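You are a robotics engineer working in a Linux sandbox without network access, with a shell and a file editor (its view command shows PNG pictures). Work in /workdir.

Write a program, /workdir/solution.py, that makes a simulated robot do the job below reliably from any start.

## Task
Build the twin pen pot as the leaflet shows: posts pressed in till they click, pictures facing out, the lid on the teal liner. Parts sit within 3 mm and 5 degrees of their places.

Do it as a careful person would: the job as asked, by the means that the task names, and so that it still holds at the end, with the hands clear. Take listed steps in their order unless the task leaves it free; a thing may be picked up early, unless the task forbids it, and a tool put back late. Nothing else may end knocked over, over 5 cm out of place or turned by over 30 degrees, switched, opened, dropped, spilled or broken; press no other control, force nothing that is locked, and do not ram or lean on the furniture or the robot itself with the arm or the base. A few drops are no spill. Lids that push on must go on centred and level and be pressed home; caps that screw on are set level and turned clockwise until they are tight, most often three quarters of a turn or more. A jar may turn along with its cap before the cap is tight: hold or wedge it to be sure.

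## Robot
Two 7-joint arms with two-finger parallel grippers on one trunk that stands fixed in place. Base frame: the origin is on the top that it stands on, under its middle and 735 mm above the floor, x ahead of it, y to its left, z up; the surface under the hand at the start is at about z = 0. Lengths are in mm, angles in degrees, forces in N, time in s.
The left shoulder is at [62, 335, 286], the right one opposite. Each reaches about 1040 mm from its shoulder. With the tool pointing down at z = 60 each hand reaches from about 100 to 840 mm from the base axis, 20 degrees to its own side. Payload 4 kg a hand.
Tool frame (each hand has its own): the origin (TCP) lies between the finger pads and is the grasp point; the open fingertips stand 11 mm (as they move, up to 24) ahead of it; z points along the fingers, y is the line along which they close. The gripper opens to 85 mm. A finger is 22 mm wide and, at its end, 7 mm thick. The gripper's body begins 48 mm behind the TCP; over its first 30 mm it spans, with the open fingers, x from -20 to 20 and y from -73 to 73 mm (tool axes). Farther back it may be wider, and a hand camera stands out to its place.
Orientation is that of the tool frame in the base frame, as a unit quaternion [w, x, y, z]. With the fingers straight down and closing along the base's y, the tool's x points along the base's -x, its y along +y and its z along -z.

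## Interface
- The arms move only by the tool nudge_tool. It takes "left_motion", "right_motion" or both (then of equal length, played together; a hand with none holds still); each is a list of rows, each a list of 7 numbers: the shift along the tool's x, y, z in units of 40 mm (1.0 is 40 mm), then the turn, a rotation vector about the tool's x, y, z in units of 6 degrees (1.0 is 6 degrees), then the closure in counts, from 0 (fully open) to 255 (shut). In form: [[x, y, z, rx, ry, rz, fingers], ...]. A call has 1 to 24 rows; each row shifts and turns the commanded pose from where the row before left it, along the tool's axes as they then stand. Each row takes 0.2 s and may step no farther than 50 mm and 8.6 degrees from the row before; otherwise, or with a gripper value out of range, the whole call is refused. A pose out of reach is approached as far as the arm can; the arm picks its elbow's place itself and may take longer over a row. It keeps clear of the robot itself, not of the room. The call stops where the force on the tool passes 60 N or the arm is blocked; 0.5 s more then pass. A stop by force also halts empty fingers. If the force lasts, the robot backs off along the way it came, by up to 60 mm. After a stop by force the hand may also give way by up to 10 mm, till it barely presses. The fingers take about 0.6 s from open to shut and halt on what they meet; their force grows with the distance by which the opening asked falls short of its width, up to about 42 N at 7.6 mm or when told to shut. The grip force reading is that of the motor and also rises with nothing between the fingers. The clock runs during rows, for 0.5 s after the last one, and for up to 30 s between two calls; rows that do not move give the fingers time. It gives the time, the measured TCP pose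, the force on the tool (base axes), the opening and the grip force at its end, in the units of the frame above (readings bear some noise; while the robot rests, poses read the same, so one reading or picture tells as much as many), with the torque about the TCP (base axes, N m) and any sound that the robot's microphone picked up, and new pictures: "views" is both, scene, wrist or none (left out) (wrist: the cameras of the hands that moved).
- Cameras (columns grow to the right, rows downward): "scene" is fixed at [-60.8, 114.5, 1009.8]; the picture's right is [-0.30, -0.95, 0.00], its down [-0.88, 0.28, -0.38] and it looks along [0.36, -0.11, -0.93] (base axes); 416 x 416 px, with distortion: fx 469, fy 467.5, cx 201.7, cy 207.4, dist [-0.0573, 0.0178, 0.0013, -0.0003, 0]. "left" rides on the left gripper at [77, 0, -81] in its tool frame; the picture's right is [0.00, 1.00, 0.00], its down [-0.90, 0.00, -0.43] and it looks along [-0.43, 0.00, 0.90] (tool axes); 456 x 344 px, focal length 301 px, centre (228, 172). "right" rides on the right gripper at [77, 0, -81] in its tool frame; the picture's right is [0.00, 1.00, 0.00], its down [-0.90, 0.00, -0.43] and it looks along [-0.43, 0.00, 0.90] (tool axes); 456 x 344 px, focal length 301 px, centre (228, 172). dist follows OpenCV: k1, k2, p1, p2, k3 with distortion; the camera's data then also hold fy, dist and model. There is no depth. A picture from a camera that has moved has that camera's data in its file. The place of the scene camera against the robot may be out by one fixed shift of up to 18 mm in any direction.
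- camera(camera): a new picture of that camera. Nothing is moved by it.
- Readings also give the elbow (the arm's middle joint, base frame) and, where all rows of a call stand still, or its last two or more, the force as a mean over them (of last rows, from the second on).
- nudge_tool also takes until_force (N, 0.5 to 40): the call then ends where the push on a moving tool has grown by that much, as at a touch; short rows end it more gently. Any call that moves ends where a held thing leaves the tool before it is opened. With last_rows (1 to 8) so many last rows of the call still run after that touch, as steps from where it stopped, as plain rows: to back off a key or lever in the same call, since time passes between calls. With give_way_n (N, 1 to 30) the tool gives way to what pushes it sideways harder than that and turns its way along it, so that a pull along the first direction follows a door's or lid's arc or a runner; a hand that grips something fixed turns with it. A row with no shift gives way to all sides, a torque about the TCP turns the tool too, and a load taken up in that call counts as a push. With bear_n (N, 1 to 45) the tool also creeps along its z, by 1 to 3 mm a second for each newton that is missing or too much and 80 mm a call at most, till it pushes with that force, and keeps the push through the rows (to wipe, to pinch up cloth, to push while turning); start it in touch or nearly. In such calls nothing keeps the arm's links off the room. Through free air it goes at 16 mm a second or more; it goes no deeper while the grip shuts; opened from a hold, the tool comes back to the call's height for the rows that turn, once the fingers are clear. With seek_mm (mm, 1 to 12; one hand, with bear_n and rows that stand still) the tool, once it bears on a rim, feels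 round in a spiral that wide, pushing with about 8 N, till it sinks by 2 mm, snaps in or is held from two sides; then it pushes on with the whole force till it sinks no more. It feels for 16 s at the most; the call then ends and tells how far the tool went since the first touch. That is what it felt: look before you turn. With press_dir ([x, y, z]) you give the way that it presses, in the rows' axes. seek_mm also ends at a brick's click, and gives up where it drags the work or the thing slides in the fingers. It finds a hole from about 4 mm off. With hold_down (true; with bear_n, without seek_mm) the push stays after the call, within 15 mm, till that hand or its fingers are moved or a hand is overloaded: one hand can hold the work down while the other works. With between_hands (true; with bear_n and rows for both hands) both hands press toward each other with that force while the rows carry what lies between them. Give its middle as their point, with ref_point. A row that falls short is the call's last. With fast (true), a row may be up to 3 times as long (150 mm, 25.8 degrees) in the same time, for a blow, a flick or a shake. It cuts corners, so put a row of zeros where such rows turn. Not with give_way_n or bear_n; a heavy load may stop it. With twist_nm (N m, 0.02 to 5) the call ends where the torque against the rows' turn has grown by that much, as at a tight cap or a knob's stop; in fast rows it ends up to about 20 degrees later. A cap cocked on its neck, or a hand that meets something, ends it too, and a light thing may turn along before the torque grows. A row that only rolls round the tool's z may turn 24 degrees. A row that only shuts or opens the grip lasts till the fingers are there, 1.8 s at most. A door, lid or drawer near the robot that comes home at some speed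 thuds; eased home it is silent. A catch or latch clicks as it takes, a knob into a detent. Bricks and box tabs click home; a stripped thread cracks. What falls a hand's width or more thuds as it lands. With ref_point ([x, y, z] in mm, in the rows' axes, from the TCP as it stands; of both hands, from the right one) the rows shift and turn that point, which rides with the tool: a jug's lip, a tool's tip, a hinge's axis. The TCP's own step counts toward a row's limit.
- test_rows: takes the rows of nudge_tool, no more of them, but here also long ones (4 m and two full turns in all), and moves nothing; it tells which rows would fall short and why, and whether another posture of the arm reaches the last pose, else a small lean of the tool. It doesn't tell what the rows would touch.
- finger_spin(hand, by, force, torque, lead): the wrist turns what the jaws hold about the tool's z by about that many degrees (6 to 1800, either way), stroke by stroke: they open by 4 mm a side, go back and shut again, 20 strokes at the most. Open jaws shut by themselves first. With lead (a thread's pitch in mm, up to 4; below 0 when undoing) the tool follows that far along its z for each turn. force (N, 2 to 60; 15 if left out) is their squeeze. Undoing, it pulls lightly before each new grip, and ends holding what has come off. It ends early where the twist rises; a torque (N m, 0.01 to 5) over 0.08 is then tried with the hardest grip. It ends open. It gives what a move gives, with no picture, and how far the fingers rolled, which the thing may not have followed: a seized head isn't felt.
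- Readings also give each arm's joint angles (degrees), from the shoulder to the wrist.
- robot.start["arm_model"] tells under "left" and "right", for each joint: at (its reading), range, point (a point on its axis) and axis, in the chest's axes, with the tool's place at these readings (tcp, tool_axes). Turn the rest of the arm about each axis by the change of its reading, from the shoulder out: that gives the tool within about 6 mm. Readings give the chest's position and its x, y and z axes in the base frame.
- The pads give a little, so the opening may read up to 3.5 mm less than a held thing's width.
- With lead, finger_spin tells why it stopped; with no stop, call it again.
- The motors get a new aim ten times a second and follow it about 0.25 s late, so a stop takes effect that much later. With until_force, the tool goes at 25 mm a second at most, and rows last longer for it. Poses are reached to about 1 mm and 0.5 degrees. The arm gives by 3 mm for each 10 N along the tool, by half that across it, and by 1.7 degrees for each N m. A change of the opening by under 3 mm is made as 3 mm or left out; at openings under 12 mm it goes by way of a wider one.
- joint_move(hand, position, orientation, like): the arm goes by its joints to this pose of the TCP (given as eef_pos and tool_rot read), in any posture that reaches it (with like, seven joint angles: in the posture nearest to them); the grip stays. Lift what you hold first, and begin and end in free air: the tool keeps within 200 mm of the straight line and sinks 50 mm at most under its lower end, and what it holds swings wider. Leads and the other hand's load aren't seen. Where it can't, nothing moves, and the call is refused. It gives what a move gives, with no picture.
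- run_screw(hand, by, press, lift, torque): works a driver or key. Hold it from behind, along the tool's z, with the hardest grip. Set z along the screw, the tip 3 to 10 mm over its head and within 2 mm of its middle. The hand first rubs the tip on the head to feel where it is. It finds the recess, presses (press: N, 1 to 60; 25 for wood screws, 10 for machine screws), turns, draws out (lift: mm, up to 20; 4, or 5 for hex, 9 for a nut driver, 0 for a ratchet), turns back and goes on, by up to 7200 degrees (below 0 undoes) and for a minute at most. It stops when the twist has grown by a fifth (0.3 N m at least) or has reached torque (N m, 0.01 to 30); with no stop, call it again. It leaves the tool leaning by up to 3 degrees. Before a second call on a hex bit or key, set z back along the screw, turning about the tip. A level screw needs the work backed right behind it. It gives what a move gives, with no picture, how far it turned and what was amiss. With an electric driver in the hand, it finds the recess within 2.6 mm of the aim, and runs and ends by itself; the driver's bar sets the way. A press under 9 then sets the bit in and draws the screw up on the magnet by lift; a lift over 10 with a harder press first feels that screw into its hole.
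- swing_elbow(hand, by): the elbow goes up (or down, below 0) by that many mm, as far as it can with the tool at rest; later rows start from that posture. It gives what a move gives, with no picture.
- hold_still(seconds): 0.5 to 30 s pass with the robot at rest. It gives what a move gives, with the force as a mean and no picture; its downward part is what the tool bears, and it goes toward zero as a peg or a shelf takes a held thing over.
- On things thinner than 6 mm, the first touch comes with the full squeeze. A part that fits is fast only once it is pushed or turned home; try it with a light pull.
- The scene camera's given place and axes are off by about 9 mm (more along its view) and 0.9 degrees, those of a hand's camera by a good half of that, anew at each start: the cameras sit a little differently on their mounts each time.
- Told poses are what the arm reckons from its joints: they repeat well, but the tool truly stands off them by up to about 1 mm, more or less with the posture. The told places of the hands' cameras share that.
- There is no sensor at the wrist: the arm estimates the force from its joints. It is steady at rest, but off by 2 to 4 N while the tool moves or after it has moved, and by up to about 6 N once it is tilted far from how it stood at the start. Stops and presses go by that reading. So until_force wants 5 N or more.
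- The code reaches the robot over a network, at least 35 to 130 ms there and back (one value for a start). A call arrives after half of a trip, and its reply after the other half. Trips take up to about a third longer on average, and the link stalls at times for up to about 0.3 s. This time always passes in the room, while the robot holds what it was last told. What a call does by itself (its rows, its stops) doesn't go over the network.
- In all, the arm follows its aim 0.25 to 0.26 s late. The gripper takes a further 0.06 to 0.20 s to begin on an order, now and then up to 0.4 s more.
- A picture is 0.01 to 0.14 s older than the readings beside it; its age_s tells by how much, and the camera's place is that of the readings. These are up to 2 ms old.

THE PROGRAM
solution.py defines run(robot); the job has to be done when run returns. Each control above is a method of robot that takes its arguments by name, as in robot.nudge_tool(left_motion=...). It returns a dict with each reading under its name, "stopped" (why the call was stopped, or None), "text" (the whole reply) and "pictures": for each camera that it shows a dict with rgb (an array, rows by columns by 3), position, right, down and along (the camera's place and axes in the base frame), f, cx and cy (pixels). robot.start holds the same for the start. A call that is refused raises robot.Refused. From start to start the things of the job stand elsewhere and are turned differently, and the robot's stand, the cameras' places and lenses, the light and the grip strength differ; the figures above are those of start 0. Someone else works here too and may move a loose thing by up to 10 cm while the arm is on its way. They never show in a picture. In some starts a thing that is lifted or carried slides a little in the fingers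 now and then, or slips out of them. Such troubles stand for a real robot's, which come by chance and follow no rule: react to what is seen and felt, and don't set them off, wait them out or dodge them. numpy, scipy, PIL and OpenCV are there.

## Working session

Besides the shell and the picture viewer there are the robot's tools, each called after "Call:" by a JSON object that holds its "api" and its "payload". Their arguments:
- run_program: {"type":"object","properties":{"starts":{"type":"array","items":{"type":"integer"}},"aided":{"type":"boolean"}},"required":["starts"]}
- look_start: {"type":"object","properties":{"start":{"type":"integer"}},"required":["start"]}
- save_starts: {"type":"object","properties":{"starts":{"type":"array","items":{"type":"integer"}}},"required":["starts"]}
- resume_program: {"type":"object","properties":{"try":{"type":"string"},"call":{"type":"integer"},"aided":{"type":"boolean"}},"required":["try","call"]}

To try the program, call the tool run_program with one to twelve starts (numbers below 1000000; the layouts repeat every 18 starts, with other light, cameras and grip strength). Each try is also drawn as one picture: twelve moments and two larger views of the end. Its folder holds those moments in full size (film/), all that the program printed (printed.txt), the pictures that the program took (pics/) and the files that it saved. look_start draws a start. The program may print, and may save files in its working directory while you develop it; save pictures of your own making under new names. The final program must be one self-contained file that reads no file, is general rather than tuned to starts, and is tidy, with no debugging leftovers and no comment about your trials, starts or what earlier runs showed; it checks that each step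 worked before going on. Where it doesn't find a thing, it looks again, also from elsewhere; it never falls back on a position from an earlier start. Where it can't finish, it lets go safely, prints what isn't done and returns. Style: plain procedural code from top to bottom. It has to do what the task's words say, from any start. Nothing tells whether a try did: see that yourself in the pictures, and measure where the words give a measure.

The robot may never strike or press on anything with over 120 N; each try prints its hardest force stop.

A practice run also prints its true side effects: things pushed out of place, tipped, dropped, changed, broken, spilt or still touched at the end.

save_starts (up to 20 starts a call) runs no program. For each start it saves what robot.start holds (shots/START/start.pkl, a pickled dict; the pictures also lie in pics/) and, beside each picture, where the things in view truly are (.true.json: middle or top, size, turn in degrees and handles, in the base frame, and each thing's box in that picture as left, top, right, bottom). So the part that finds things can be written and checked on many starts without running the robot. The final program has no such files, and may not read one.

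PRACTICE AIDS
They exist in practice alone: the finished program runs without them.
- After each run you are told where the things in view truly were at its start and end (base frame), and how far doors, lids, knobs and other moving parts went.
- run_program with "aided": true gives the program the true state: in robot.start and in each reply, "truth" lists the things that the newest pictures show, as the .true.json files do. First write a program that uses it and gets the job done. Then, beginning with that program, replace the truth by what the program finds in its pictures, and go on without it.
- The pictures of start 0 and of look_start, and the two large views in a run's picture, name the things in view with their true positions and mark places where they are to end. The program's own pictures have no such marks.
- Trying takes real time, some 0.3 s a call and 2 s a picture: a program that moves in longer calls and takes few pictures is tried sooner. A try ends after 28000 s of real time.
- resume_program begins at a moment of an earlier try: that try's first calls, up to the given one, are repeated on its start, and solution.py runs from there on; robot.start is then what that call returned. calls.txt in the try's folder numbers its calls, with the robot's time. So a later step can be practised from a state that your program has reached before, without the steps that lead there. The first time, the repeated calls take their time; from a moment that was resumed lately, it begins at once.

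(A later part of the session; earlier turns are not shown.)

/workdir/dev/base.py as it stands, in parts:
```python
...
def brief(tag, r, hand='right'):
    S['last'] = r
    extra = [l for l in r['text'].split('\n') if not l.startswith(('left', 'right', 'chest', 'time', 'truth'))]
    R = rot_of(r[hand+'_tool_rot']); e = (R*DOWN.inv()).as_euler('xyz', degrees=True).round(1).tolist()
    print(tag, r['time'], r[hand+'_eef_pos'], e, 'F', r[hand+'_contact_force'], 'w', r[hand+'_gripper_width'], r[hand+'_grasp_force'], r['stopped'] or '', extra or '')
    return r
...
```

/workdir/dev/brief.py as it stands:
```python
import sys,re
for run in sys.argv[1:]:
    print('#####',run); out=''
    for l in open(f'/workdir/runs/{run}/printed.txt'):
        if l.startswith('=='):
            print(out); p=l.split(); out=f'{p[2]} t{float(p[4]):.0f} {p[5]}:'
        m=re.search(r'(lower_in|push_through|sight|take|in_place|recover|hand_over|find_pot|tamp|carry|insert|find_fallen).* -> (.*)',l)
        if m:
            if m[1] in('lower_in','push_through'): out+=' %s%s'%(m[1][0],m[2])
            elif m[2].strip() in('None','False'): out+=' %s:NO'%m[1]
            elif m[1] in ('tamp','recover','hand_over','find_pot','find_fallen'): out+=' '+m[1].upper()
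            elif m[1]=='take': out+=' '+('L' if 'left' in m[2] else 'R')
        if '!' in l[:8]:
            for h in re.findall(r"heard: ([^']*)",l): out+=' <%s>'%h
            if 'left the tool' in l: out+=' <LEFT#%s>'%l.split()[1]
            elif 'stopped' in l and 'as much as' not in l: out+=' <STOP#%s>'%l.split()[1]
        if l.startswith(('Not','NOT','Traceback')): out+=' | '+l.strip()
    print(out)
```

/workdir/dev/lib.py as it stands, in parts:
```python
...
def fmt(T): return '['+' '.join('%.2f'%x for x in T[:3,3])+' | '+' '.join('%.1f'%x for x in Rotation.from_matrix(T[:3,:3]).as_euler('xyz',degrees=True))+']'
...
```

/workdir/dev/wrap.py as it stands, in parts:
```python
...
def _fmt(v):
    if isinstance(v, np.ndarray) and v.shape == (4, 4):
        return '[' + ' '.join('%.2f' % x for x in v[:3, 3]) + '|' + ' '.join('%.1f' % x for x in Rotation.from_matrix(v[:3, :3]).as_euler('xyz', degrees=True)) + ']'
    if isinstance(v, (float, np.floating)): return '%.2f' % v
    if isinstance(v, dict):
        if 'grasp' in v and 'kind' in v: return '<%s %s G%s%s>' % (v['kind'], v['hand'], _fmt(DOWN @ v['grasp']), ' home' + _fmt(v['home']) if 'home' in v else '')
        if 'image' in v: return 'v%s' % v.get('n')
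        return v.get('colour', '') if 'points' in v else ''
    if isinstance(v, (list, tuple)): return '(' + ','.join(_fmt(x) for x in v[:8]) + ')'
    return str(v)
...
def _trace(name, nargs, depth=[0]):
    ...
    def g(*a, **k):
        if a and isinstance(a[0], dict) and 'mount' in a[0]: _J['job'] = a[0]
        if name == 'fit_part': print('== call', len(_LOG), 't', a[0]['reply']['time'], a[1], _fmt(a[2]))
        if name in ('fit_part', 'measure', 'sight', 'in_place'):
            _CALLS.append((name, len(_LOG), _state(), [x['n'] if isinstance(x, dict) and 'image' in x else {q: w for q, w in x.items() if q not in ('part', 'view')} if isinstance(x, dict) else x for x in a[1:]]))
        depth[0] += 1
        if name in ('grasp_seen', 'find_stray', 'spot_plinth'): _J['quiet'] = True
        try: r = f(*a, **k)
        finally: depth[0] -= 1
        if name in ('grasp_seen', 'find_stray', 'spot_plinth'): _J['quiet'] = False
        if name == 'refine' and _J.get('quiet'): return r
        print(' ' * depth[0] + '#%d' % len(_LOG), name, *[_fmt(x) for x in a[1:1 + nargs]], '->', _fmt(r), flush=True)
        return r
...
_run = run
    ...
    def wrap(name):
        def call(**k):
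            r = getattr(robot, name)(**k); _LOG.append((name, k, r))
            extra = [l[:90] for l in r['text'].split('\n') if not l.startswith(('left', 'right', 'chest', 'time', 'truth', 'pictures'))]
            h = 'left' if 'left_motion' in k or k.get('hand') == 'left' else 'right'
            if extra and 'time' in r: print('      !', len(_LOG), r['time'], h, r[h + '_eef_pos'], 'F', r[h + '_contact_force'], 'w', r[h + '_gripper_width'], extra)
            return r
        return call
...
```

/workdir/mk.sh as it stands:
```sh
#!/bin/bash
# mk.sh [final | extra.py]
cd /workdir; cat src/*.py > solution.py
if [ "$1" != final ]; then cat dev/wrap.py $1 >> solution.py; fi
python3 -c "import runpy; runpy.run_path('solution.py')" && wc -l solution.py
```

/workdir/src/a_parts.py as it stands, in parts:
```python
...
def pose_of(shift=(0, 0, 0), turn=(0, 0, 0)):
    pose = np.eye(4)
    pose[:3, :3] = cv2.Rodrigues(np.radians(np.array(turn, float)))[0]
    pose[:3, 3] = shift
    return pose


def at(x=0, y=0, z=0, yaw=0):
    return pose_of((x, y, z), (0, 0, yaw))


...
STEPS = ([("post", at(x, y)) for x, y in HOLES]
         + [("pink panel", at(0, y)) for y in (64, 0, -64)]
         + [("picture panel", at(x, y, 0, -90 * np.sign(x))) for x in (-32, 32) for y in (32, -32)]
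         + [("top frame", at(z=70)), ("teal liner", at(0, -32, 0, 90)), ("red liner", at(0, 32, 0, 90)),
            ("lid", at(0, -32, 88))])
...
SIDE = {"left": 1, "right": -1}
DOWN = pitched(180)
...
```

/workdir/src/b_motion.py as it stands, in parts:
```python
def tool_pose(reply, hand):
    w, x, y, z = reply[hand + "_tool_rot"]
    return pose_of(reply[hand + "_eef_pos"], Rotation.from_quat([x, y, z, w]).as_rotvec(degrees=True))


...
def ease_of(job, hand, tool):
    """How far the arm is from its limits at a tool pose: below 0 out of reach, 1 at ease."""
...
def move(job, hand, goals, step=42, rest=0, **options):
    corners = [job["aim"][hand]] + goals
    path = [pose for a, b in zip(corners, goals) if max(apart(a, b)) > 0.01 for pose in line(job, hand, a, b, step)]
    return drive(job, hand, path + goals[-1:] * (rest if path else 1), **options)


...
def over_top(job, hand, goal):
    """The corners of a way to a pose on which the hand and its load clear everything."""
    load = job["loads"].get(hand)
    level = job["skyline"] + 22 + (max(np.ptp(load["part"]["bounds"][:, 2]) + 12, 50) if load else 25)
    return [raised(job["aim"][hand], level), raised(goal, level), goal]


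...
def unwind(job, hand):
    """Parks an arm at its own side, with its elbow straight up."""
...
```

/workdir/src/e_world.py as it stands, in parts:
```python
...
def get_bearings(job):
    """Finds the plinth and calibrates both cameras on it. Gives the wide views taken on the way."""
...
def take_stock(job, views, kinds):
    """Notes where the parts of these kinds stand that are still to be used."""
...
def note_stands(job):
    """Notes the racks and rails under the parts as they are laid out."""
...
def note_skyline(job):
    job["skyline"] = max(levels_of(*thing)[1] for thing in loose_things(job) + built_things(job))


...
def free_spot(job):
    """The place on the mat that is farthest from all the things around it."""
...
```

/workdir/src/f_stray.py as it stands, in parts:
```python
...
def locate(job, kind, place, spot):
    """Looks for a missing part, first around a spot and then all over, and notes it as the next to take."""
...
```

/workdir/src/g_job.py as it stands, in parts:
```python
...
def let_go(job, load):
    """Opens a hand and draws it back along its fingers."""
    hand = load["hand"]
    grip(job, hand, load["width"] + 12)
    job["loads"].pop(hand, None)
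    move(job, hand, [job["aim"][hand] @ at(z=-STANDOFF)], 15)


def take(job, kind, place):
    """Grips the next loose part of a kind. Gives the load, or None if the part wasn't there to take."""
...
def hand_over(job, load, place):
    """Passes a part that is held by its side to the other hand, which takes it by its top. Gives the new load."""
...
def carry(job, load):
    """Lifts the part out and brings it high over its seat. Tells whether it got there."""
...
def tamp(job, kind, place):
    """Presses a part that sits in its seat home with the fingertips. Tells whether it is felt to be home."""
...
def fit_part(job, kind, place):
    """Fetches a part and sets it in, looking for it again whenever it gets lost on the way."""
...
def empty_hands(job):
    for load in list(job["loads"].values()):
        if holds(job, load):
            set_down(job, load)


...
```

```bash
cd /workdir && python3 - <<'EOF'
s=open('dev/wrap.py').read()
import re
s=re.sub(r"for _n, _k in dict\(.*?\)\.items\(\)","for _n, _k in dict(fit_part=1, grasp_seen=0, spot_plinth=0, find_stray=1, locate=3, calibrate=1, refine=2, plan_grasp=0, plan_any_grasp=0, take=1, close_on=0, measure=2, lower_in=0, push_through=0, press=2, picture_forward=2, sight=2, short_of_home=0, carry=0, insert=0, in_place=1, hand_over=1, plan_meeting=0, looks_hollow=1, find_pot=0, tamp=1, set_down=1, press_home=0, line_up=0, unwind=1, drag_clear=1, check_pot=0).items()",s)
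s=s.replace("if name in ('fit_part', 'measure', 'sight', 'in_place'):","if name in ('fit_part', 'measure', 'sight', 'in_place', 'locate', 'take', 'hand_over', 'looks_hollow', 'tamp', 'set_down', 'check_pot'):")
s=s.replace("_fmt(DOWN @ v['grasp']), ' home'","_fmt(DOWN @ v['grasp']) + ' tool' + _fmt(v['tool']), ' home'")
open('dev/wrap.py','w').write(s)
s=open('dev/brief.py').read()
s=s.replace("recover|hand_over|find_pot|tamp|carry|insert|find_fallen","locate|hand_over|find_pot|tamp|carry|insert|set_down|close_on|line_up|drag_clear|check_pot").replace("('tamp','recover','hand_over','find_pot','find_fallen')","('tamp','locate','hand_over','find_pot','set_down','drag_clear')").replace("r'(lower_in","r'#\\d+ (lower_in")
open('dev/brief.py','w').write(s)
EOF
cat > dev/rig_lay.py <<'EOF'

# rig: lets parts fall over on the free spot and has them picked up and handed over
def _custom(robot):
    seed = int(robot.start['pictures']['left']['rgb'].sum()) % 100000
    rng = np.random.default_rng(seed)
    def build(job):
        for hand in SIDE: unwind(job, hand)
        take_stock(job, get_bearings(job), dict(STEPS)); note_stands(job)
        for i in [0, int(rng.choice([6, 9, 9, 14, 15]))]:
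            kind, place = STEPS[i]
            load = take(job, kind, place); hand = load['hand']
            move(job, hand, [at(z=16) @ job['aim'][hand]], 6)
            goals = [free_spot(job) @ at(-30, -5, 100, rng.uniform(0, 360)) @ pose_of(turn=(35, 0, 0)) @ DOWN for _ in range(5)]
            move(job, hand, over_top(job, hand, at(z=30 * ('liner' in kind)) @ max(goals, key=lambda g: ease_of(job, hand, g))))
            let_go(job, load)
            job['spot'] = job['aim'][hand][:3, 3]
            locate(job, kind, place, job['spot'])
            if kind == 'post':
                fit_part(job, kind, place); job['built'].append((kind, place)); note_skyline(job)
                job['built'].pop(); print('TAMP', tamp(job, kind, place)); job['built'].append((kind, place))
                continue
            load = take(job, kind, place)
            if load and load['place'] is None: load = hand_over(job, load, place)
            if load: carry(job, load)
            empty_hands(job)
    globals()['build'] = build
    _run(robot)
EOF
./mk.sh dev/rig_lay.py
```

```text
1439 solution.py
```

Call:
{"api": "run_program", "payload": {"starts": [0,1,2,3,5,6], "aided": true}}

```text
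start 0: the program ran to its end; ended at 699 s after 228 calls; force stops 0; side effects: none; picture: runs/014_start0/film.png
truly, at the start (base frame, mm): pen pot plinth middle [310.0, 98.0, 22.0], turned -90.0 degrees; picture panel middle [445.0, -170.0, 44.0], turned -90.0 degrees; picture panel middle [385.0, -170.0, 44.0], turned -90.0 degrees; picture panel middle [325.0, -170.0, 44.0], turned -90.0 degrees; picture panel middle [265.0, -170.0, 44.0], turned -90.0 degrees; pink panel middle [445.0, -262.0, 44.0], turned -90.0 degrees; pink panel middle [385.0, -262.0, 44.0], turned -90.0 degrees; pink panel middle [325.0, -262.0, 44.0], turned -90.0 degrees; white top frame middle [435.0, 255.0, 24.0], turned -90.0 degrees; red liner middle [435.0, 124.0, 53.0], turned -90.0 degrees; teal liner middle [435.0, 44.0, 53.0], turned -90.0 degrees; liner lid middle [255.0, -262.0, 21.0], turned -90.0 degrees; grooved post middle [280.0, 232.0, 54.0], turned -90.0 degrees; grooved post middle [280.0, 280.0, 54.0], turned -90.0 degrees; grooved post middle [280.0, 328.0, 54.0], turned -90.0 degrees; grooved post middle [335.0, 232.0, 54.0], turned -90.0 degrees
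truly, at the end (base frame, mm): pen pot plinth middle [310.0, 98.0, 22.0], turned -90.0 degrees; picture panel middle [358.0, -45.0, 11.0], turned -168.0 degrees; picture panel middle [385.0, -170.0, 44.0], turned -90.0 degrees; picture panel middle [325.0, -170.0, 44.0], turned -90.0 degrees; picture panel middle [265.0, -170.0, 44.0], turned -90.0 degrees; pink panel middle [445.0, -262.0, 44.0], turned -90.0 degrees; pink panel middle [385.0, -262.0, 44.0], turned -90.0 degrees; pink panel middle [325.0, -262.0, 44.0], turned -90.0 degrees; white top frame middle [435.0, 255.0, 24.0], turned -90.0 degrees; red liner middle [435.0, 124.0, 53.0], turned -90.0 degrees; teal liner middle [435.0, 44.0, 53.0], turned -90.0 degrees; liner lid middle [255.0, -262.0, 21.0], turned -90.0 degrees; grooved post middle [280.0, 232.0, 54.0], turned -90.0 degrees; grooved post middle [280.0, 280.0, 54.0], turned -90.0 degrees; grooved post middle [342.0, 34.0, 67.0], turned -89.0 degrees; grooved post middle [335.0, 232.0, 54.0], turned -90.0 degrees
                                                                                                                                                                                                                                                                                                                                                                                                                                                                                                                                                                                                                                                                                                                                                                                                                                                                                                                                                                                                                                                                                                                                                                                                                                                                                                                                                                                             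                                                                                                                                                                                                                                                                                                                                                                                                                                                                                                                                                                                                                                                                                                                                                                                                                                                                                                                                                                                                                                                                              
END built 1 real 775 s cpu 120 {'left': '[-2.28 -1.53 -2.32|0.0 0.1 -0.4]', 'right': '[0.81 3.73 11.22|0.2 -0.1 -0.5]'}

start 1: the program ran to its end; ended at 1051 s after 382 calls; force stops 0; side effects: none; picture: runs/014_start1/film.png
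truly, at the start (base frame, mm): pen pot plinth middle [310.0, 98.0, 22.0], turned -90.0 degrees; picture panel middle [445.0, -170.0, 44.0], turned -90.0 degrees; picture panel middle [385.0, -170.0, 44.0], turned -90.0 degrees; picture panel middle [325.0, -170.0, 44.0], turned -90.0 degrees; picture panel middle [265.0, -170.0, 44.0], turned -90.0 degrees; pink panel middle [445.0, -262.0, 44.0], turned -90.0 degrees; pink panel middle [385.0, -262.0, 44.0], turned -90.0 degrees; pink panel middle [325.0, -262.0, 44.0], turned -90.0 degrees; white top frame middle [435.0, 255.0, 24.0], turned -90.0 degrees; red liner middle [435.0, 124.0, 53.0], turned -90.0 degrees; teal liner middle [435.0, 44.0, 53.0], turned -90.0 degrees; liner lid middle [255.0, -262.0, 21.0], turned -90.0 degrees; grooved post middle [280.0, 232.0, 54.0], turned -90.0 degrees; grooved post middle [280.0, 280.0, 54.0], turned -90.0 degrees; grooved post middle [280.0, 328.0, 54.0], turned -90.0 degrees; grooved post middle [335.0, 232.0, 54.0], turned -90.0 degrees
truly, at the end (base frame, mm): pen pot plinth middle [310.0, 98.0, 22.0], turned -90.0 degrees; picture panel middle [445.0, -170.0, 44.0], turned -90.0 degrees; picture panel middle [385.0, -170.0, 44.0], turned -90.0 degrees; picture panel middle [325.0, -170.0, 44.0], turned -90.0 degrees; picture panel middle [265.0, -170.0, 44.0], turned -90.0 degrees; pink panel middle [445.0, -262.0, 44.0], turned -90.0 degrees; pink panel middle [385.0, -262.0, 44.0], turned -90.0 degrees; pink panel middle [325.0, -262.0, 44.0], turned -90.0 degrees; white top frame middle [435.0, 255.0, 24.0], turned -90.0 degrees; red liner middle [435.0, 124.0, 53.0], turned -90.0 degrees; teal liner middle [435.0, 44.0, 53.0], turned -90.0 degrees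; liner lid middle [255.0, -262.0, 21.0], turned -90.0 degrees; grooved post middle [280.0, 232.0, 54.0], turned -90.0 degrees; grooved post middle [280.0, 280.0, 54.0], turned -90.0 degrees; grooved post middle [280.0, 328.0, 54.0], turned -90.0 degrees; grooved post middle [335.0, 232.0, 54.0], turned -90.0 degrees
                                                                                                                                                                                                                                                                                                                                                                                                                                                                                                                                                                                                                                                                                                                                                                                                                                                                                                                                                                                                                                                                                                                                                                                                                                                                                                                                                                                                                                                                                                                                                                                                                                                                                                                                                                                                                                                                                                                                                                                                                                                                                                                                                                 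                                                                                                                                                                                                                                                                                                          
END built 0 real 1160 s cpu 140 {'left': '[-5.54 -5.23 7.77|0.2 0.0 0.0]', 'right': '[4.80 -1.82 8.98|-0.2 -0.1 -0.1]'}

start 2: the program ran to its end; ended at 458 s after 137 calls; force stops 0; side effects: none; picture: runs/014_start2/film.png
truly, at the start (base frame, mm): pen pot plinth middle [310.0, 98.0, 22.0], turned -90.0 degrees; picture panel middle [445.0, -170.0, 44.0], turned -90.0 degrees; picture panel middle [385.0, -170.0, 44.0], turned -90.0 degrees; picture panel middle [325.0, -170.0, 44.0], turned -90.0 degrees; picture panel middle [265.0, -170.0, 44.0], turned -90.0 degrees; pink panel middle [445.0, -262.0, 44.0], turned -90.0 degrees; pink panel middle [385.0, -262.0, 44.0], turned -90.0 degrees; pink panel middle [325.0, -262.0, 44.0], turned -90.0 degrees; white top frame middle [435.0, 255.0, 24.0], turned -90.0 degrees; red liner middle [435.0, 124.0, 53.0], turned -90.0 degrees; teal liner middle [435.0, 44.0, 53.0], turned -90.0 degrees; liner lid middle [255.0, -262.0, 21.0], turned -90.0 degrees; grooved post middle [280.0, 232.0, 54.0], turned -90.0 degrees; grooved post middle [280.0, 280.0, 54.0], turned -90.0 degrees; grooved post middle [280.0, 328.0, 54.0], turned -90.0 degrees; grooved post middle [335.0, 232.0, 54.0], turned -90.0 degrees
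truly, at the end (base frame, mm): pen pot plinth middle [310.0, 98.0, 22.0], turned -90.0 degrees; picture panel middle [423.0, -69.0, 11.0], turned 60.0 degrees; picture panel middle [385.0, -170.0, 44.0], turned -90.0 degrees; picture panel middle [325.0, -170.0, 44.0], turned -90.0 degrees; picture panel middle [265.0, -170.0, 44.0], turned -90.0 degrees; pink panel middle [445.0, -262.0, 44.0], turned -90.0 degrees; pink panel middle [385.0, -262.0, 44.0], turned -90.0 degrees; pink panel middle [325.0, -262.0, 44.0], turned -90.0 degrees; white top frame middle [435.0, 255.0, 24.0], turned -90.0 degrees; red liner middle [435.0, 124.0, 53.0], turned -90.0 degrees; teal liner middle [435.0, 44.0, 53.0], turned -90.0 degrees; liner lid middle [255.0, -262.0, 21.0], turned -90.0 degrees; grooved post middle [280.0, 232.0, 54.0], turned -90.0 degrees; grooved post middle [280.0, 280.0, 54.0], turned -90.0 degrees; grooved post middle [342.0, 34.0, 67.0], turned -89.0 degrees; grooved post middle [335.0, 232.0, 54.0], turned -90.0 degrees
                                                                                                                                                                                                                                                                                                                                                                                                                                                                                                                                                                                                                                                                                                                                                                                                                                                                                                                                                                                                                                                                                                                                                                                                                                                                                                                                                                                               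                                                                                                                                                                                                                                                                                                                                                                                                                                                                                                                                                                                                                                                                                                                                                                                                                                                                                                                                                                                                                                                                                
END built 1 real 543 s cpu 93 {'left': '[4.21 -2.93 -5.54|0.0 0.1 -0.1]', 'right': '[-3.20 5.43 5.55|0.1 0.3 0.2]'}

start 3: the program ran to its end; ended at 614 s after 195 calls; force stops 0; side effects: none; picture: runs/014_start3/film.png
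truly, at the start (base frame, mm): pen pot plinth middle [310.0, 98.0, 22.0], turned -90.0 degrees; picture panel middle [445.0, -170.0, 44.0], turned -90.0 degrees; picture panel middle [385.0, -170.0, 44.0], turned -90.0 degrees; picture panel middle [325.0, -170.0, 44.0], turned -90.0 degrees; picture panel middle [265.0, -170.0, 44.0], turned -90.0 degrees; pink panel middle [445.0, -262.0, 44.0], turned -90.0 degrees; pink panel middle [385.0, -262.0, 44.0], turned -90.0 degrees; pink panel middle [325.0, -262.0, 44.0], turned -90.0 degrees; white top frame middle [435.0, 255.0, 24.0], turned -90.0 degrees; red liner middle [435.0, 124.0, 53.0], turned -90.0 degrees; teal liner middle [435.0, 44.0, 53.0], turned -90.0 degrees; liner lid middle [255.0, -262.0, 21.0], turned -90.0 degrees; grooved post middle [280.0, 232.0, 54.0], turned -90.0 degrees; grooved post middle [280.0, 280.0, 54.0], turned -90.0 degrees; grooved post middle [280.0, 328.0, 54.0], turned -90.0 degrees; grooved post middle [335.0, 232.0, 54.0], turned -90.0 degrees
truly, at the end (base frame, mm): pen pot plinth middle [310.0, 98.0, 22.0], turned -90.0 degrees; picture panel middle [346.0, -52.0, 11.0], turned -89.0 degrees; picture panel middle [385.0, -170.0, 44.0], turned -90.0 degrees; picture panel middle [325.0, -170.0, 44.0], turned -90.0 degrees; picture panel middle [265.0, -170.0, 44.0], turned -90.0 degrees; pink panel middle [445.0, -262.0, 44.0], turned -90.0 degrees; pink panel middle [385.0, -262.0, 44.0], turned -90.0 degrees; pink panel middle [325.0, -262.0, 44.0], turned -90.0 degrees; white top frame middle [435.0, 255.0, 24.0], turned -90.0 degrees; red liner middle [435.0, 124.0, 53.0], turned -90.0 degrees; teal liner middle [435.0, 44.0, 53.0], turned -90.0 degrees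; liner lid middle [255.0, -262.0, 21.0], turned -90.0 degrees; grooved post middle [280.0, 232.0, 54.0], turned -90.0 degrees; grooved post middle [280.0, 280.0, 54.0], turned -90.0 degrees; grooved post middle [342.0, 34.0, 67.0], turned -89.0 degrees; grooved post middle [335.0, 232.0, 54.0], turned -90.0 degrees
                                                                                                                                                                                                                                                                                                                                                                                                                                                                                                                                                                                                                                                                                                                                                                                                                                                                                                                                                                                                                                                                                                                                                                                                                                                                                                                                                                                                                                                                                                                                                                                                                                                                                                                                                                                                                                                                                                                                                                                                                                                                                                                                                                  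                                                                                                                                                                                                                                                                                                          
END built 1 real 717 s cpu 108 {'left': '[3.48 0.64 1.19|-0.6 0.4 -0.2]', 'right': '[-2.73 -6.52 0.52|-0.3 0.1 -0.4]'}

start 5: the program ran to its end; ended at 825 s after 280 calls; force stops 0; side effects: none; picture: runs/014_start5/film.png
truly, at the start (base frame, mm): pen pot plinth middle [310.0, 98.0, 22.0], turned -90.0 degrees; picture panel middle [445.0, -170.0, 44.0], turned -90.0 degrees; picture panel middle [385.0, -170.0, 44.0], turned -90.0 degrees; picture panel middle [325.0, -170.0, 44.0], turned -90.0 degrees; picture panel middle [265.0, -170.0, 44.0], turned -90.0 degrees; pink panel middle [445.0, -262.0, 44.0], turned -90.0 degrees; pink panel middle [385.0, -262.0, 44.0], turned -90.0 degrees; pink panel middle [325.0, -262.0, 44.0], turned -90.0 degrees; white top frame middle [435.0, 255.0, 24.0], turned -90.0 degrees; red liner middle [435.0, 124.0, 53.0], turned -90.0 degrees; teal liner middle [435.0, 44.0, 53.0], turned -90.0 degrees; liner lid middle [255.0, -262.0, 21.0], turned -90.0 degrees; grooved post middle [280.0, 232.0, 54.0], turned -90.0 degrees; grooved post middle [280.0, 280.0, 54.0], turned -90.0 degrees; grooved post middle [280.0, 328.0, 54.0], turned -90.0 degrees; grooved post middle [335.0, 232.0, 54.0], turned -90.0 degrees
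truly, at the end (base frame, mm): pen pot plinth middle [310.0, 98.0, 22.0], turned -90.0 degrees; picture panel middle [362.0, -49.0, 11.0], turned -175.0 degrees; picture panel middle [385.0, -170.0, 44.0], turned -90.0 degrees; picture panel middle [325.0, -170.0, 44.0], turned -90.0 degrees; picture panel middle [265.0, -170.0, 44.0], turned -90.0 degrees; pink panel middle [445.0, -262.0, 44.0], turned -90.0 degrees; pink panel middle [385.0, -262.0, 44.0], turned -90.0 degrees; pink panel middle [325.0, -262.0, 44.0], turned -90.0 degrees; white top frame middle [435.0, 255.0, 24.0], turned -90.0 degrees; red liner middle [435.0, 124.0, 53.0], turned -90.0 degrees; teal liner middle [435.0, 44.0, 53.0], turned -90.0 degrees; liner lid middle [255.0, -262.0, 21.0], turned -90.0 degrees; grooved post middle [280.0, 232.0, 54.0], turned -90.0 degrees; grooved post middle [280.0, 280.0, 54.0], turned -90.0 degrees; grooved post middle [342.0, 34.0, 67.0], turned -90.0 degrees; grooved post middle [335.0, 232.0, 54.0], turned -90.0 degrees
                                                                                                                                                                                                                                                                                                                                                                                                                                                                                                                                                                                                                                                                                                                                                                                                                                                                                                                                                                                                                                                                                                                                                                                                                                                                                                                                                                                             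                                                                                                                                                                                                                                                                                                                                                                                                                                                                                                                                                                                                                                                                                                                                                                                                                                                                                                                                                                                                                                                                            
END built 1 real 875 s cpu 128 {'left': '[-0.62 -1.17 -0.13|-0.4 0.1 0.3]', 'right': '[-1.53 -4.03 -5.39|-0.2 -0.5 0.2]'}

start 6: the program ran to its end; ended at 1094 s after 396 calls; force stops 0; side effects: none; picture: runs/014_start6/film.png
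truly, at the start (base frame, mm): pen pot plinth middle [310.0, 98.0, 22.0], turned -90.0 degrees; picture panel middle [445.0, -170.0, 44.0], turned -90.0 degrees; picture panel middle [385.0, -170.0, 44.0], turned -90.0 degrees; picture panel middle [325.0, -170.0, 44.0], turned -90.0 degrees; picture panel middle [265.0, -170.0, 44.0], turned -90.0 degrees; pink panel middle [445.0, -262.0, 44.0], turned -90.0 degrees; pink panel middle [385.0, -262.0, 44.0], turned -90.0 degrees; pink panel middle [325.0, -262.0, 44.0], turned -90.0 degrees; white top frame middle [435.0, 255.0, 24.0], turned -90.0 degrees; red liner middle [435.0, 124.0, 53.0], turned -90.0 degrees; teal liner middle [435.0, 44.0, 53.0], turned -90.0 degrees; liner lid middle [255.0, -262.0, 21.0], turned -90.0 degrees; grooved post middle [280.0, 232.0, 54.0], turned -90.0 degrees; grooved post middle [280.0, 280.0, 54.0], turned -90.0 degrees; grooved post middle [280.0, 328.0, 54.0], turned -90.0 degrees; grooved post middle [335.0, 232.0, 54.0], turned -90.0 degrees
truly, at the end (base frame, mm): pen pot plinth middle [310.0, 98.0, 22.0], turned -90.0 degrees; picture panel middle [389.0, -49.0, 44.0], turned -91.0 degrees; picture panel middle [385.0, -170.0, 44.0], turned -90.0 degrees; picture panel middle [325.0, -170.0, 44.0], turned -90.0 degrees; picture panel middle [265.0, -170.0, 44.0], turned -90.0 degrees; pink panel middle [445.0, -262.0, 44.0], turned -90.0 degrees; pink panel middle [385.0, -262.0, 44.0], turned -90.0 degrees; pink panel middle [325.0, -262.0, 44.0], turned -90.0 degrees; white top frame middle [435.0, 255.0, 24.0], turned -90.0 degrees; red liner middle [435.0, 124.0, 53.0], turned -90.0 degrees; teal liner middle [435.0, 44.0, 53.0], turned -90.0 degrees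; liner lid middle [255.0, -262.0, 21.0], turned -90.0 degrees; grooved post middle [280.0, 232.0, 54.0], turned -90.0 degrees; grooved post middle [280.0, 280.0, 54.0], turned -90.0 degrees; grooved post middle [342.0, 34.0, 67.0], turned -90.0 degrees; grooved post middle [335.0, 232.0, 54.0], turned -90.0 degrees
                                                                                                                                                                                                                                                                                                                                                                                                                                                                                                                                                                                                                                                                                                                                                                                                                                                                                                                                                                                                                                                                                                                                                                                                                                                                                                                                                                                                                                                                                                                                                                                                                                                                                                                                                                                                                                                                                                                                                                                                                                                                                                                                                                  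                                                                                                                                                                                                                                                                                                         
END built 1 real 1233 s cpu 146 {'left': '[-0.09 -1.60 -4.33|0.1 0.1 -0.2]', 'right': '[-3.49 2.05 9.10|-0.4 0.1 0.2]'}
```

```bash
cd /workdir; python3 dev/brief.py $(ls runs | grep ^014) | cut -c1-900; grep -v "refine\|short_of" runs/014_start2/printed.txt | cut -c1-200 | head -90
```

```text
##### 014_start0
 L locate:NO
35 t173 post: L close_on:NO close_on:NO close_on:NO hand_over:NO set_down:NO locate:NO L close_on:NO close_on:NO close_on:NO hand_over:NO set_down:NO locate:NO L HAND_OVER l1.12 <snap> TAMP R locate:NO | Not done: the picture panel lies where the fingers can't get at it. Still to set in: post, post, post, post, post, pink panel, pink panel, pink panel, picture panel, picture panel, picture panel, picture panel, top frame, teal liner, red liner, lid
##### 014_start1
 L locate:NO
36 t174 post: L close_on:NO close_on:NO close_on:NO hand_over:NO set_down:NO locate:NO L close_on:NO close_on:NO close_on:NO hand_over:NO set_down:NO locate:NO L close_on:NO close_on:NO close_on:NO hand_over:NO set_down:NO locate:NO L close_on:NO close_on:NO close_on:NO hand_over:NO set_down:NO locate:NO L close_on:NO close_on:NO close_on:NO hand_over:NO set_down:NO locate:NO L close_on:NO close_on:NO close_on:NO hand_over:NO set_down:NO locate:NO L close_on:NO close_on:NO close_on:NO hand_over:NO set_down:NO | Not done: the post won't go in. Still to set in: post, post, post, post, post, post, pink panel, pink panel, pink panel, picture panel, picture panel, picture panel, picture panel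, top frame, teal liner, red liner, lid
##### 014_start2
 L locate:NO
35 t172 post: L HAND_OVER l1.50 <snap> TAMP R locate:NO R HAND_OVER set_down:NO
##### 014_start3
 L locate:NO
36 t178 post: close_on:NO take:NO locate:NO R close_on:NO close_on:NO close_on:NO hand_over:NO set_down:NO locate:NO L HAND_OVER l1.24 <snap> TAMP R locate:NO L HAND_OVER set_down:NO
##### 014_start5
 L locate:NO
35 t170 post: L close_on:NO close_on:NO hand_over:NO set_down:NO locate:NO L close_on:NO close_on:NO close_on:NO hand_over:NO set_down:NO locate:NO L close_on:NO hand_over:NO set_down:NO locate:NO L close_on:NO hand_over:NO set_down:NO locate:NO L close_on:NO close_on:NO HAND_OVER l1.14 <snap> TAMP R locate:NO close_on:NO take:NO
##### 014_start6
 L locate:NO
36 t172 post: R close_on:NO close_on:NO close_on:NO hand_over:NO set_down:NO locate:NO L close_on:NO close_on:NO close_on:NO hand_over:NO set_down:NO locate:NO L close_on:NO close_on:NO close_on:NO hand_over:NO set_down:NO locate:NO L close_on:NO close_on:NO close_on:NO hand_over:NO set_down:NO locate:NO L close_on:NO close_on:NO close_on:NO hand_over:NO set_down:NO locate:NO L close_on:NO HAND_OVER l0.66 <snap> TAMP R locate:NO L HAND_OVER set_down:NO
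#1 unwind left -> None
#2 unwind right -> None
#5 spot_plinth -> True
#9 calibrate right -> True
#13 spot_plinth -> True
#17 calibrate left -> True
 #17 plan_grasp -> <post left G[-7.50 0.00 -63.40|0.0 8.0 0.0] tool[281.39 328.00 85.73|180.0 8.0 -0.0]>
 #18 sight v18 post -> [279.72 327.53 21.47|0.0 0.0 -0.6]
 #18 plan_grasp -> <post left G[-7.50 0.00 -63.40|0.0 8.0 0.0] tool[281.13 327.51 85.29|-180.0 8.0 -0.6]>
 #21 close_on -> True
#21 take post -> <post left G[-7.97 0.00 -63.54|0.0 8.0 0.0] tool[281.13 327.51 85.29|-180.0 8.0 -0.6]>
 #31 find_stray (v27,v28,v29,v30,v31) -> ([359.77 -65.43 16.41|-89.9 -0.3 -19.2],0.92)
 #35 find_stray (v32,v33,v34,v35) -> ([359.74 -65.73 16.51|-90.0 0.1 -19.1],0.95)
#35 locate post [32.00 -64.00 0.00|0.0 0.0 0.0] [372.15604605 -30.97316611 145.76604452] -> None
== call 35 t 172.2 post [32.00 -64.00 0.00|0.0 0.0 0.0]
  #35 plan_grasp -> None
  #35 plan_any_grasp -> <post left G[-35.00 0.00 -26.92|-90.0 0.0 -90.0] tool[371.21 -32.65 43.40|179.9 -0.0 -109.1]>
  #37 sight v37 post -> [360.13 -66.04 16.95|-90.0 0.0 -19.4]
  #37 plan_grasp -> None
  #37 plan_any_grasp -> <post left G[-35.00 0.00 -26.92|-90.0 0.0 -90.0] tool[371.79 -33.03 43.86|180.0 -0.0 -109.4]>
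  #40 close_on -> True
 #40 take post -> <post left G[-34.74 0.00 -26.90|-89.9 0.0 -90.0] tool[371.79 -33.03 43.86|180.0 -0.0 -109.4]>
  #41 plan_meeting -> ([389.31 -48.36 227.40|180.0 45.0 90.0],[389.31 -87.26 228.37|-135.1 -0.0 0.0])
  #43 grasp_seen -> [33.89 0.13 28.33|90.7 0.0 -90.1]
  #48 close_on -> True
 #52 hand_over <post left G[-33.89 0.13 -28.33|-89.3 -0.0 -89.9] tool[371.79 -33.03 43.86|180.0 -0.0 -109.4]> -> <post right G[1.32 0.00 -65.63|0.0 -0.4 0.0] tool[387.95 -87.44 228.82|-135.3 -0.1 0.3]
   #56 grasp_seen -> [-1.54 0.13 78.75|-179.8 0.6 179.2]
  #56 measure <post right G[1.54 0.13 -78.75|0.2 -0.6 0.8] tool[387.95 -87.44 228.82|-135.3 -0.1 0.3] home[340.90 33.97 113.96|-179.8 -0.6 179.6]> v55 -> True
 #56 carry -> True
    #59 grasp_seen -> [-0.96 0.00 70.96|-179.8 -0.0 179.8]
   #59 measure <post right G[0.96 0.00 -70.96|0.2 0.0 0.2] tool[387.95 -87.44 228.82|-135.3 -0.1 0.3] home[340.63 34.14 106.07|-179.8 0.0 -179.7]> v58 -> True
    #61 grasp_seen -> [0.38 -0.39 69.90|180.0 -0.3 -179.2]
   #61 measure <post right G[-0.38 -0.39 -69.90|-0.0 0.3 -0.8] tool[387.95 -87.44 228.82|-135.3 -0.1 0.3] home[341.73 34.11 104.83|180.0 0.3 -178.7]> v60 -> True
    #63 grasp_seen -> [-0.35 0.15 69.39|-179.9 0.5 -178.7]
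   #63 measure <post right G[0.35 0.15 -69.39|0.1 -0.5 -1.3] tool[387.95 -87.44 228.82|-135.3 -0.1 0.3] home[341.90 33.88 104.41|-179.9 -0.5 -178.2]> v62 -> True
    #65 grasp_seen -> [-0.35 -0.45 69.47|-180.0 0.6 -179.0]
   #65 measure <post right G[0.35 -0.45 -69.47|0.0 -0.6 -1.0] tool[387.95 -87.44 228.82|-135.3 -0.1 0.3] home[342.10 34.22 104.30|-180.0 -0.6 -178.5]> v64 -> True
  #65 line_up -> True
      ! 66 260.3 right [342.2, 34.0, 105.8] F [0.4, -0.6, 0.1] w 16.1 ['stopped in row 18 (right hand): the force on the tool changed by as much as was asked; the']
  #66 lower_in -> 1.50
 #66 insert -> True
      ! 67 263.3 right [342.2, 34.3, 104.5] F [-3.0, -5.4, 21.6] w 16.1 ['heard: snap']
  #68 press right 26 -> None
 #70 press_home -> True
 #71 in_place post -> True
#71 fit_part post -> None
 #71 plan_grasp -> <post right G[0.00 0.00 -62.92|0.0 0.0 0.0] tool[341.80 34.15 98.00|180.0 -0.0 -179.4]>
#77 tamp post -> True
TAMP True
 #77 plan_grasp -> <picture panel right G[0.00 0.00 -59.92|0.0 0.0 0.0] tool[445.00 -169.00 68.83|180.0 0.0 90.0]>
 #78 sight v78 picture panel -> [444.78 -169.78 8.56|-0.0 -0.0 90.7]
 #78 picture_forward (v78) [444.78 -169.78 8.56|-0.0 -0.0 90.7] -> [444.78 -169.78 8.56|-0.0 -0.0 90.7]
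 #78 plan_grasp -> <picture panel right G[0.00 0.00 -59.92|0.0 0.0 0.0] tool[444.78 -169.81 68.48|180.0 -0.0 90.7]>
 #79 sight v79 picture panel -> [444.97 -170.36 8.29|0.0 -0.0 90.5]
 #79 plan_grasp -> <picture panel right G[0.00 0.00 -59.92|0.0 0.0 0.0] tool[444.97 -170.38 68.21|-180.0 -0.0 90.5]>
 #82 close_on -> True
#82 take picture panel -> <picture panel right G[-0.14 0.00 -60.61|0.0 0.0 0.0] tool[444.97 -170.38 68.21|-180.0 -0.0 90.5]>
 #92 find_stray (v88,v89,v90,v91,v92) -> ([537.31 -67.22 12.16|-22.0 7.9 -88.8],0.65)
 #96 find_stray (v93,v94,v95,v96) -> ([555.87 -113.75 35.76|-79.2 -56.6 -6.9],0.67)
 #101 find_stray (v97,v98,v99,v100,v101) -> ([334.38 -45.33 9.76|89.5 0.2 69.0],0.99)
 #105 find_stray (v102,v103,v104,v105) -> ([334.07 -45.28 10.06|-89.6 0.0 -111.0],0.96)
 #105 picture_forward (v102,v103,v104,v105) [334.07 -45.28 10.06|-89.6 0.0 -111.0] -> [334.07 -45.28 10.06|-89.6 0.0 -111.0]
#105 locate picture panel [-32.00 32.00 0.00|0.0 0.0 90.0] [383.68691348 -61.83589477 145.76604452] -> None
 #105 plan_grasp -> None
 #105 plan_any_grasp -> <picture panel right G[-34.50 0.00 -16.37|-90.0 0.0 -90.0] tool[366.18 -57.62 26.65|180.0 0.4 159.0]>
 #107 sight v107 picture panel -> [334.13 -45.37 10.03|-89.6 0.0 -111.0]
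 #107 plan_grasp -> None
 #107 plan_any_grasp -> <picture panel right G[-34.50 0.00 -16.37|-90.0 0.0 -90.0] tool[366.22 -57.72 26.63|180.0 0.4 159.0]>
 #110 close_on -> True
#110 take picture panel -> <picture panel right G[-34.85 0.00 -18.89|-90.1 0.0 -90.0] tool[366.22 -57.72 26.63|180.0 0.4 159.0]>
 #111 plan_meeting -> ([389.31 -48.36 240.58|-180.0 45.0 -90.0],[389.31 -17.22 244.90|134.9 0.0 -0.0])
 #113 grasp_seen -> [35.30 -0.40 18.71|90.9 0.1 -90.3]
 #114 picture_forward (v113,v114) [388.51 -60.20 202.43|-44.2 -0.0 0.0] -> [388.51 -60.20 202.43|-44.2 -0.0 0.0]
 #118 close_on -> True
#122 hand_over <picture panel right G[-35.30 -0.40 -18.71|-89.1 -0.1 -89.7] tool[366.22 -57.72 26.63|180.0 0.4 159.0]> -> <picture panel left G[0.37 0.00 -59.67|0.0 -0.1 0.0] tool[388.79 -18.12 245.38
  #125 grasp_seen -> [-1.21 -0.05 59.49|179.6 0.4 -179.9]
 #125 measure <picture panel left G[1.21 -0.05 -59.49|-0.4 -0.4 -0.1] tool[388.79 -18.12 245.38|134.8 0.1 0.2] home[277.16 130.62 93.71|179.6 -0.4 90.7]> v124 -> True
#125 carry -> True
      ! 129 447.7 left [389.6, -49.2, 67.9] F [0.8, 1.7, 0.0] w 3.9 ['stopped in row 17 (left hand): the force on the tool changed by as much as was asked; the ']
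#132 set_down <picture panel left G[1.21 -0.05 -59.49|-0.4 -0.4 -0.1] tool[388.79 -18.12 245.38|134.8 0.1 0.2] home[277.16 130.62 93.71|179.6 -0.4 90.7]> -> None
                                                                                                                                                                                                        
END built 1 real 543 s cpu 93 {'left': '[4.21 -2.93 -5.54|0.0 0.1 -0.1]', 'right': '[-3.20 5.43 5.55|0.1 0.3 0.2]'}
```

```bash
cd /workdir && sed -i "s/elif m\[2\].strip() in('None','False')/elif m[2].strip() in('None','False') and m[1] not in ('locate','set_down','find_pot','drag_clear')/" dev/brief.py; for s in 0 3 5; do echo "## $s"; grep -B3 "close_on -> False" runs/014_start$s/printed.txt | grep '!' | cut -c1-150 | head -6; done; cat > dev/calls.py <<'EOF'
exec(open('/workdir/dev/lib.py').read())
import sys
D=pickle.load(open(f'runs/{sys.argv[1]}/log.pkl','rb')); log=D['log']; name=sys.argv[4] if len(sys.argv)>4 else None
for n in range(int(sys.argv[2]),int(sys.argv[3])+1):
    f,k,r=log[n-1]
    if 'time' not in r: continue
    h='left' if 'left_motion' in k or k.get('hand')=='left' else 'right'; T=tool_pose(r,h)
    tr=sorted([t for t in r.get('truth',[]) if name and name in t['name']],key=lambda t:norm(t['centre']-T[:3,3]))[:1] if r.get('pictures') else []
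    print(n,r['time'],h[0],len(k.get(h+'_motion',[])),fmt(T),'F',r[h+'_contact_force'],'w',r[h+'_gripper_width'],(r['stopped'] or '')[:30],[(t['centre'],t['yaw'],t['tilt']) for t in tr])
EOF
python3 dev/calls.py 014_start0 40 54 post;python3 dev/calls.py 014_start2 43 56 post
```

```text
## 0
      ! 48 219.6 right [390.0, -88.1, 230.2] F [-0.1, -0.4, 0.1] w 30.0 ['stopped in row 10 (right hand): the force on the tool changed by as much as 
      ! 57 237.7 right [389.9, -85.4, 227.9] F [1.4, -1.3, 0.8] w 30.0 ['stopped in row 10 (right hand): the force on the tool changed by as much as w
      ! 66 254.8 right [388.1, -86.7, 226.2] F [1.0, 0.5, 1.1] w 30.0 ['stopped in row 10 (right hand): the force on the tool changed by as much as wa
      ! 99 354.8 right [389.0, -88.9, 230.5] F [0.2, -0.8, 0.8] w 29.3 ['stopped in row 10 (right hand): the force on the tool changed by as much as w
      ! 108 371.9 right [388.4, -87.6, 227.9] F [2.9, -1.4, 0.0] w 29.3 ['stopped in row 11 (right hand): the force on the tool changed by as much as 
      ! 117 389.0 right [390.8, -86.4, 227.5] F [2.3, 0.1, -0.7] w 29.3 ['stopped in row 11 (right hand): the force on the tool changed by as much as 
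## 3
      ! 65 274.2 left [391.0, -7.2, 229.1] F [1.2, 0.8, 1.9] w 30.8 ['stopped in row 10 (left hand): the force on the tool changed by as much as was a
      ! 74 292.1 left [391.7, -9.2, 227.4] F [0.6, 1.7, 1.1] w 30.8 ['stopped in row 11 (left hand): the force on the tool changed by as much as was a
      ! 83 311.9 left [391.9, -10.0, 226.5] F [0.3, 1.7, 1.4] w 30.8 ['stopped in row 10 (left hand): the force on the tool changed by as much as was 
## 5
      ! 48 215.8 right [389.7, -90.4, 230.3] F [1.3, -1.1, -0.1] w 30.1 ['stopped in row 11 (right hand): the force on the tool changed by as much as 
      ! 57 231.7 right [390.8, -88.4, 227.9] F [1.1, 0.8, 0.5] w 30.1 ['stopped in row 10 (right hand): the force on the tool changed by as much as wa
      ! 90 329.1 right [388.8, -89.3, 231.5] F [1.3, -0.2, 0.7] w 30.1 ['stopped in row 10 (right hand): the force on the tool changed by as much as w
      ! 99 346.0 right [390.2, -87.6, 229.9] F [0.7, -0.3, 0.1] w 30.1 ['stopped in row 10 (right hand): the force on the tool changed by as much as w
      ! 108 364.1 right [390.4, -87.4, 229.9] F [2.3, -0.8, 0.1] w 30.1 ['stopped in row 11 (right hand): the force on the tool changed by as much as 
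      ! 140 461.1 right [389.1, -88.8, 230.6] F [1.7, -0.5, -1.3] w 30.1 ['stopped in row 11 (right hand): the force on the tool changed by as much as
40 196.9 l 11 [379.20 -40.30 43.40 | -179.3 0.1 -151.8] F [0.1, 0.8, 2.3] w 30.7  []
41 198.1 l 1 [379.20 -40.20 43.30 | -179.3 0.1 -151.6] F [-0.1, 0.9, 2.0] w 16.1  []
42 199.6 l 4 [379.70 -40.70 59.70 | -179.3 0.1 -151.6] F [1.7, -0.7, 0.8] w 16.1  []
43 205.0 l 24 [385.50 -44.70 223.50 | 158.0 -10.0 -21.9] F [-1.1, -2.1, 0.4] w 16.1  []
44 209.4 l 19 [390.40 -47.50 226.80 | -180.0 45.0 90.1] F [0.0, -1.2, -0.5] w 16.1  [([390.0, -63.0, 205.0], 91.0, 45)]
45 214.2 r 20 [389.60 -133.60 275.80 | -136.3 -0.1 -0.0] F [0.7, 0.4, -0.8] w 30.0  [([390.0, -63.0, 205.0], 91.0, 45)]
46 215.7 r 4 [390.90 -116.40 258.70 | -135.8 -0.0 0.1] F [-1.1, -0.2, 1.5] w 30.0  [([390.0, -63.0, 205.0], 91.0, 45)]
47 216.8 r 2 [389.70 -117.70 258.50 | -134.7 -1.1 1.4] F [0.0, 0.7, 0.1] w 30.0  []
48 219.6 r 10 [390.00 -88.10 230.20 | -134.7 -1.1 1.4] F [-0.1, -0.4, 0.1] w 30.0 stopped in row 10 (right hand) []
49 220.9 r 1 [389.10 -87.90 230.60 | -134.7 -1.1 1.4] F [0.3, -0.7, 0.1] w 26.9  []
50 222.4 r 4 [389.10 -120.40 261.40 | -134.7 -1.1 1.4] F [0.6, 1.5, -2.0] w 26.9  []
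51 223.6 r 3 [389.40 -170.00 311.00 | -134.7 -1.1 1.4] F [0.8, 1.6, -1.0] w 26.9  []
52 227.0 r 10 [358.80 -539.20 289.70 | -179.9 -0.0 1.8] F [-0.1, 1.2, 0.3] w 26.9  []
53 227.8 l 1 [391.00 -44.90 225.20 | -179.8 44.8 90.3] F [-0.1, -1.8, -1.8] w 16.1  [([391.0, -60.0, 203.0], 91.0, 45)]
54 231.6 r 15 [391.30 -130.60 274.50 | -135.7 0.1 0.1] F [-1.1, 0.2, 0.7] w 30.0  [([391.0, -60.0, 203.0], 91.0, 45)]
43 202.3 l 14 [388.40 -48.50 227.40 | 179.8 45.3 90.0] F [1.0, 4.0, 1.1] w 16.1  [([388.0, -66.0, 207.0], 90.0, 45)]
44 207.0 r 20 [388.40 -137.80 278.50 | -135.8 0.1 0.0] F [0.5, 1.6, 0.0] w 29.9  [([388.0, -66.0, 207.0], 90.0, 45)]
45 208.4 r 4 [388.40 -120.20 260.60 | -135.8 0.1 0.0] F [1.2, 0.5, 0.6] w 29.9  [([388.0, -66.0, 207.0], 90.0, 45)]
46 209.5 r 2 [387.60 -119.80 260.60 | -135.3 -0.1 0.1] F [1.1, 0.4, 1.6] w 29.9  []
47 212.3 r 11 [388.50 -89.20 230.30 | -135.2 -0.3 0.0] F [-0.1, -4.5, 4.3] w 29.9  []
48 213.4 r 1 [388.80 -89.60 230.50 | -135.0 -0.3 -0.1] F [0.3, -3.8, 5.1] w 16.1  []
49 214.4 l 1 [390.80 -45.30 225.30 | 179.9 44.5 90.2] F [2.8, 6.7, -5.6] w 27.6  []
50 215.8 l 4 [388.10 -16.80 259.20 | -180.0 44.9 90.1] F [2.0, 2.6, -0.3] w 27.6  []
51 217.0 l 3 [388.40 33.10 309.10 | 180.0 44.8 90.2] F [1.2, 2.6, 1.4] w 28.1  []
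52 220.5 l 14 [357.40 540.90 290.80 | -180.0 0.2 90.1] F [0.9, 0.7, -0.2] w 27.6  []
53 221.9 r 4 [387.40 -87.90 244.70 | -135.3 -0.1 -0.0] F [1.6, 0.6, -0.3] w 16.1  []
54 227.3 r 24 [350.00 14.00 222.70 | 173.8 -4.1 151.0] F [1.9, -2.5, -0.5] w 16.1  []
55 229.3 r 7 [341.60 33.60 218.60 | -180.0 -0.5 179.5] F [0.1, -0.5, -0.4] w 16.1  [([342.0, 34.0, 181.0], -91.0, 0)]
56 232.5 l 13 [441.30 281.30 306.00 | 179.9 39.9 54.1] F [1.5, 1.7, -0.3] w 85.1  [([335.0, 232.0, 54.0], -90.0, 0)]
```

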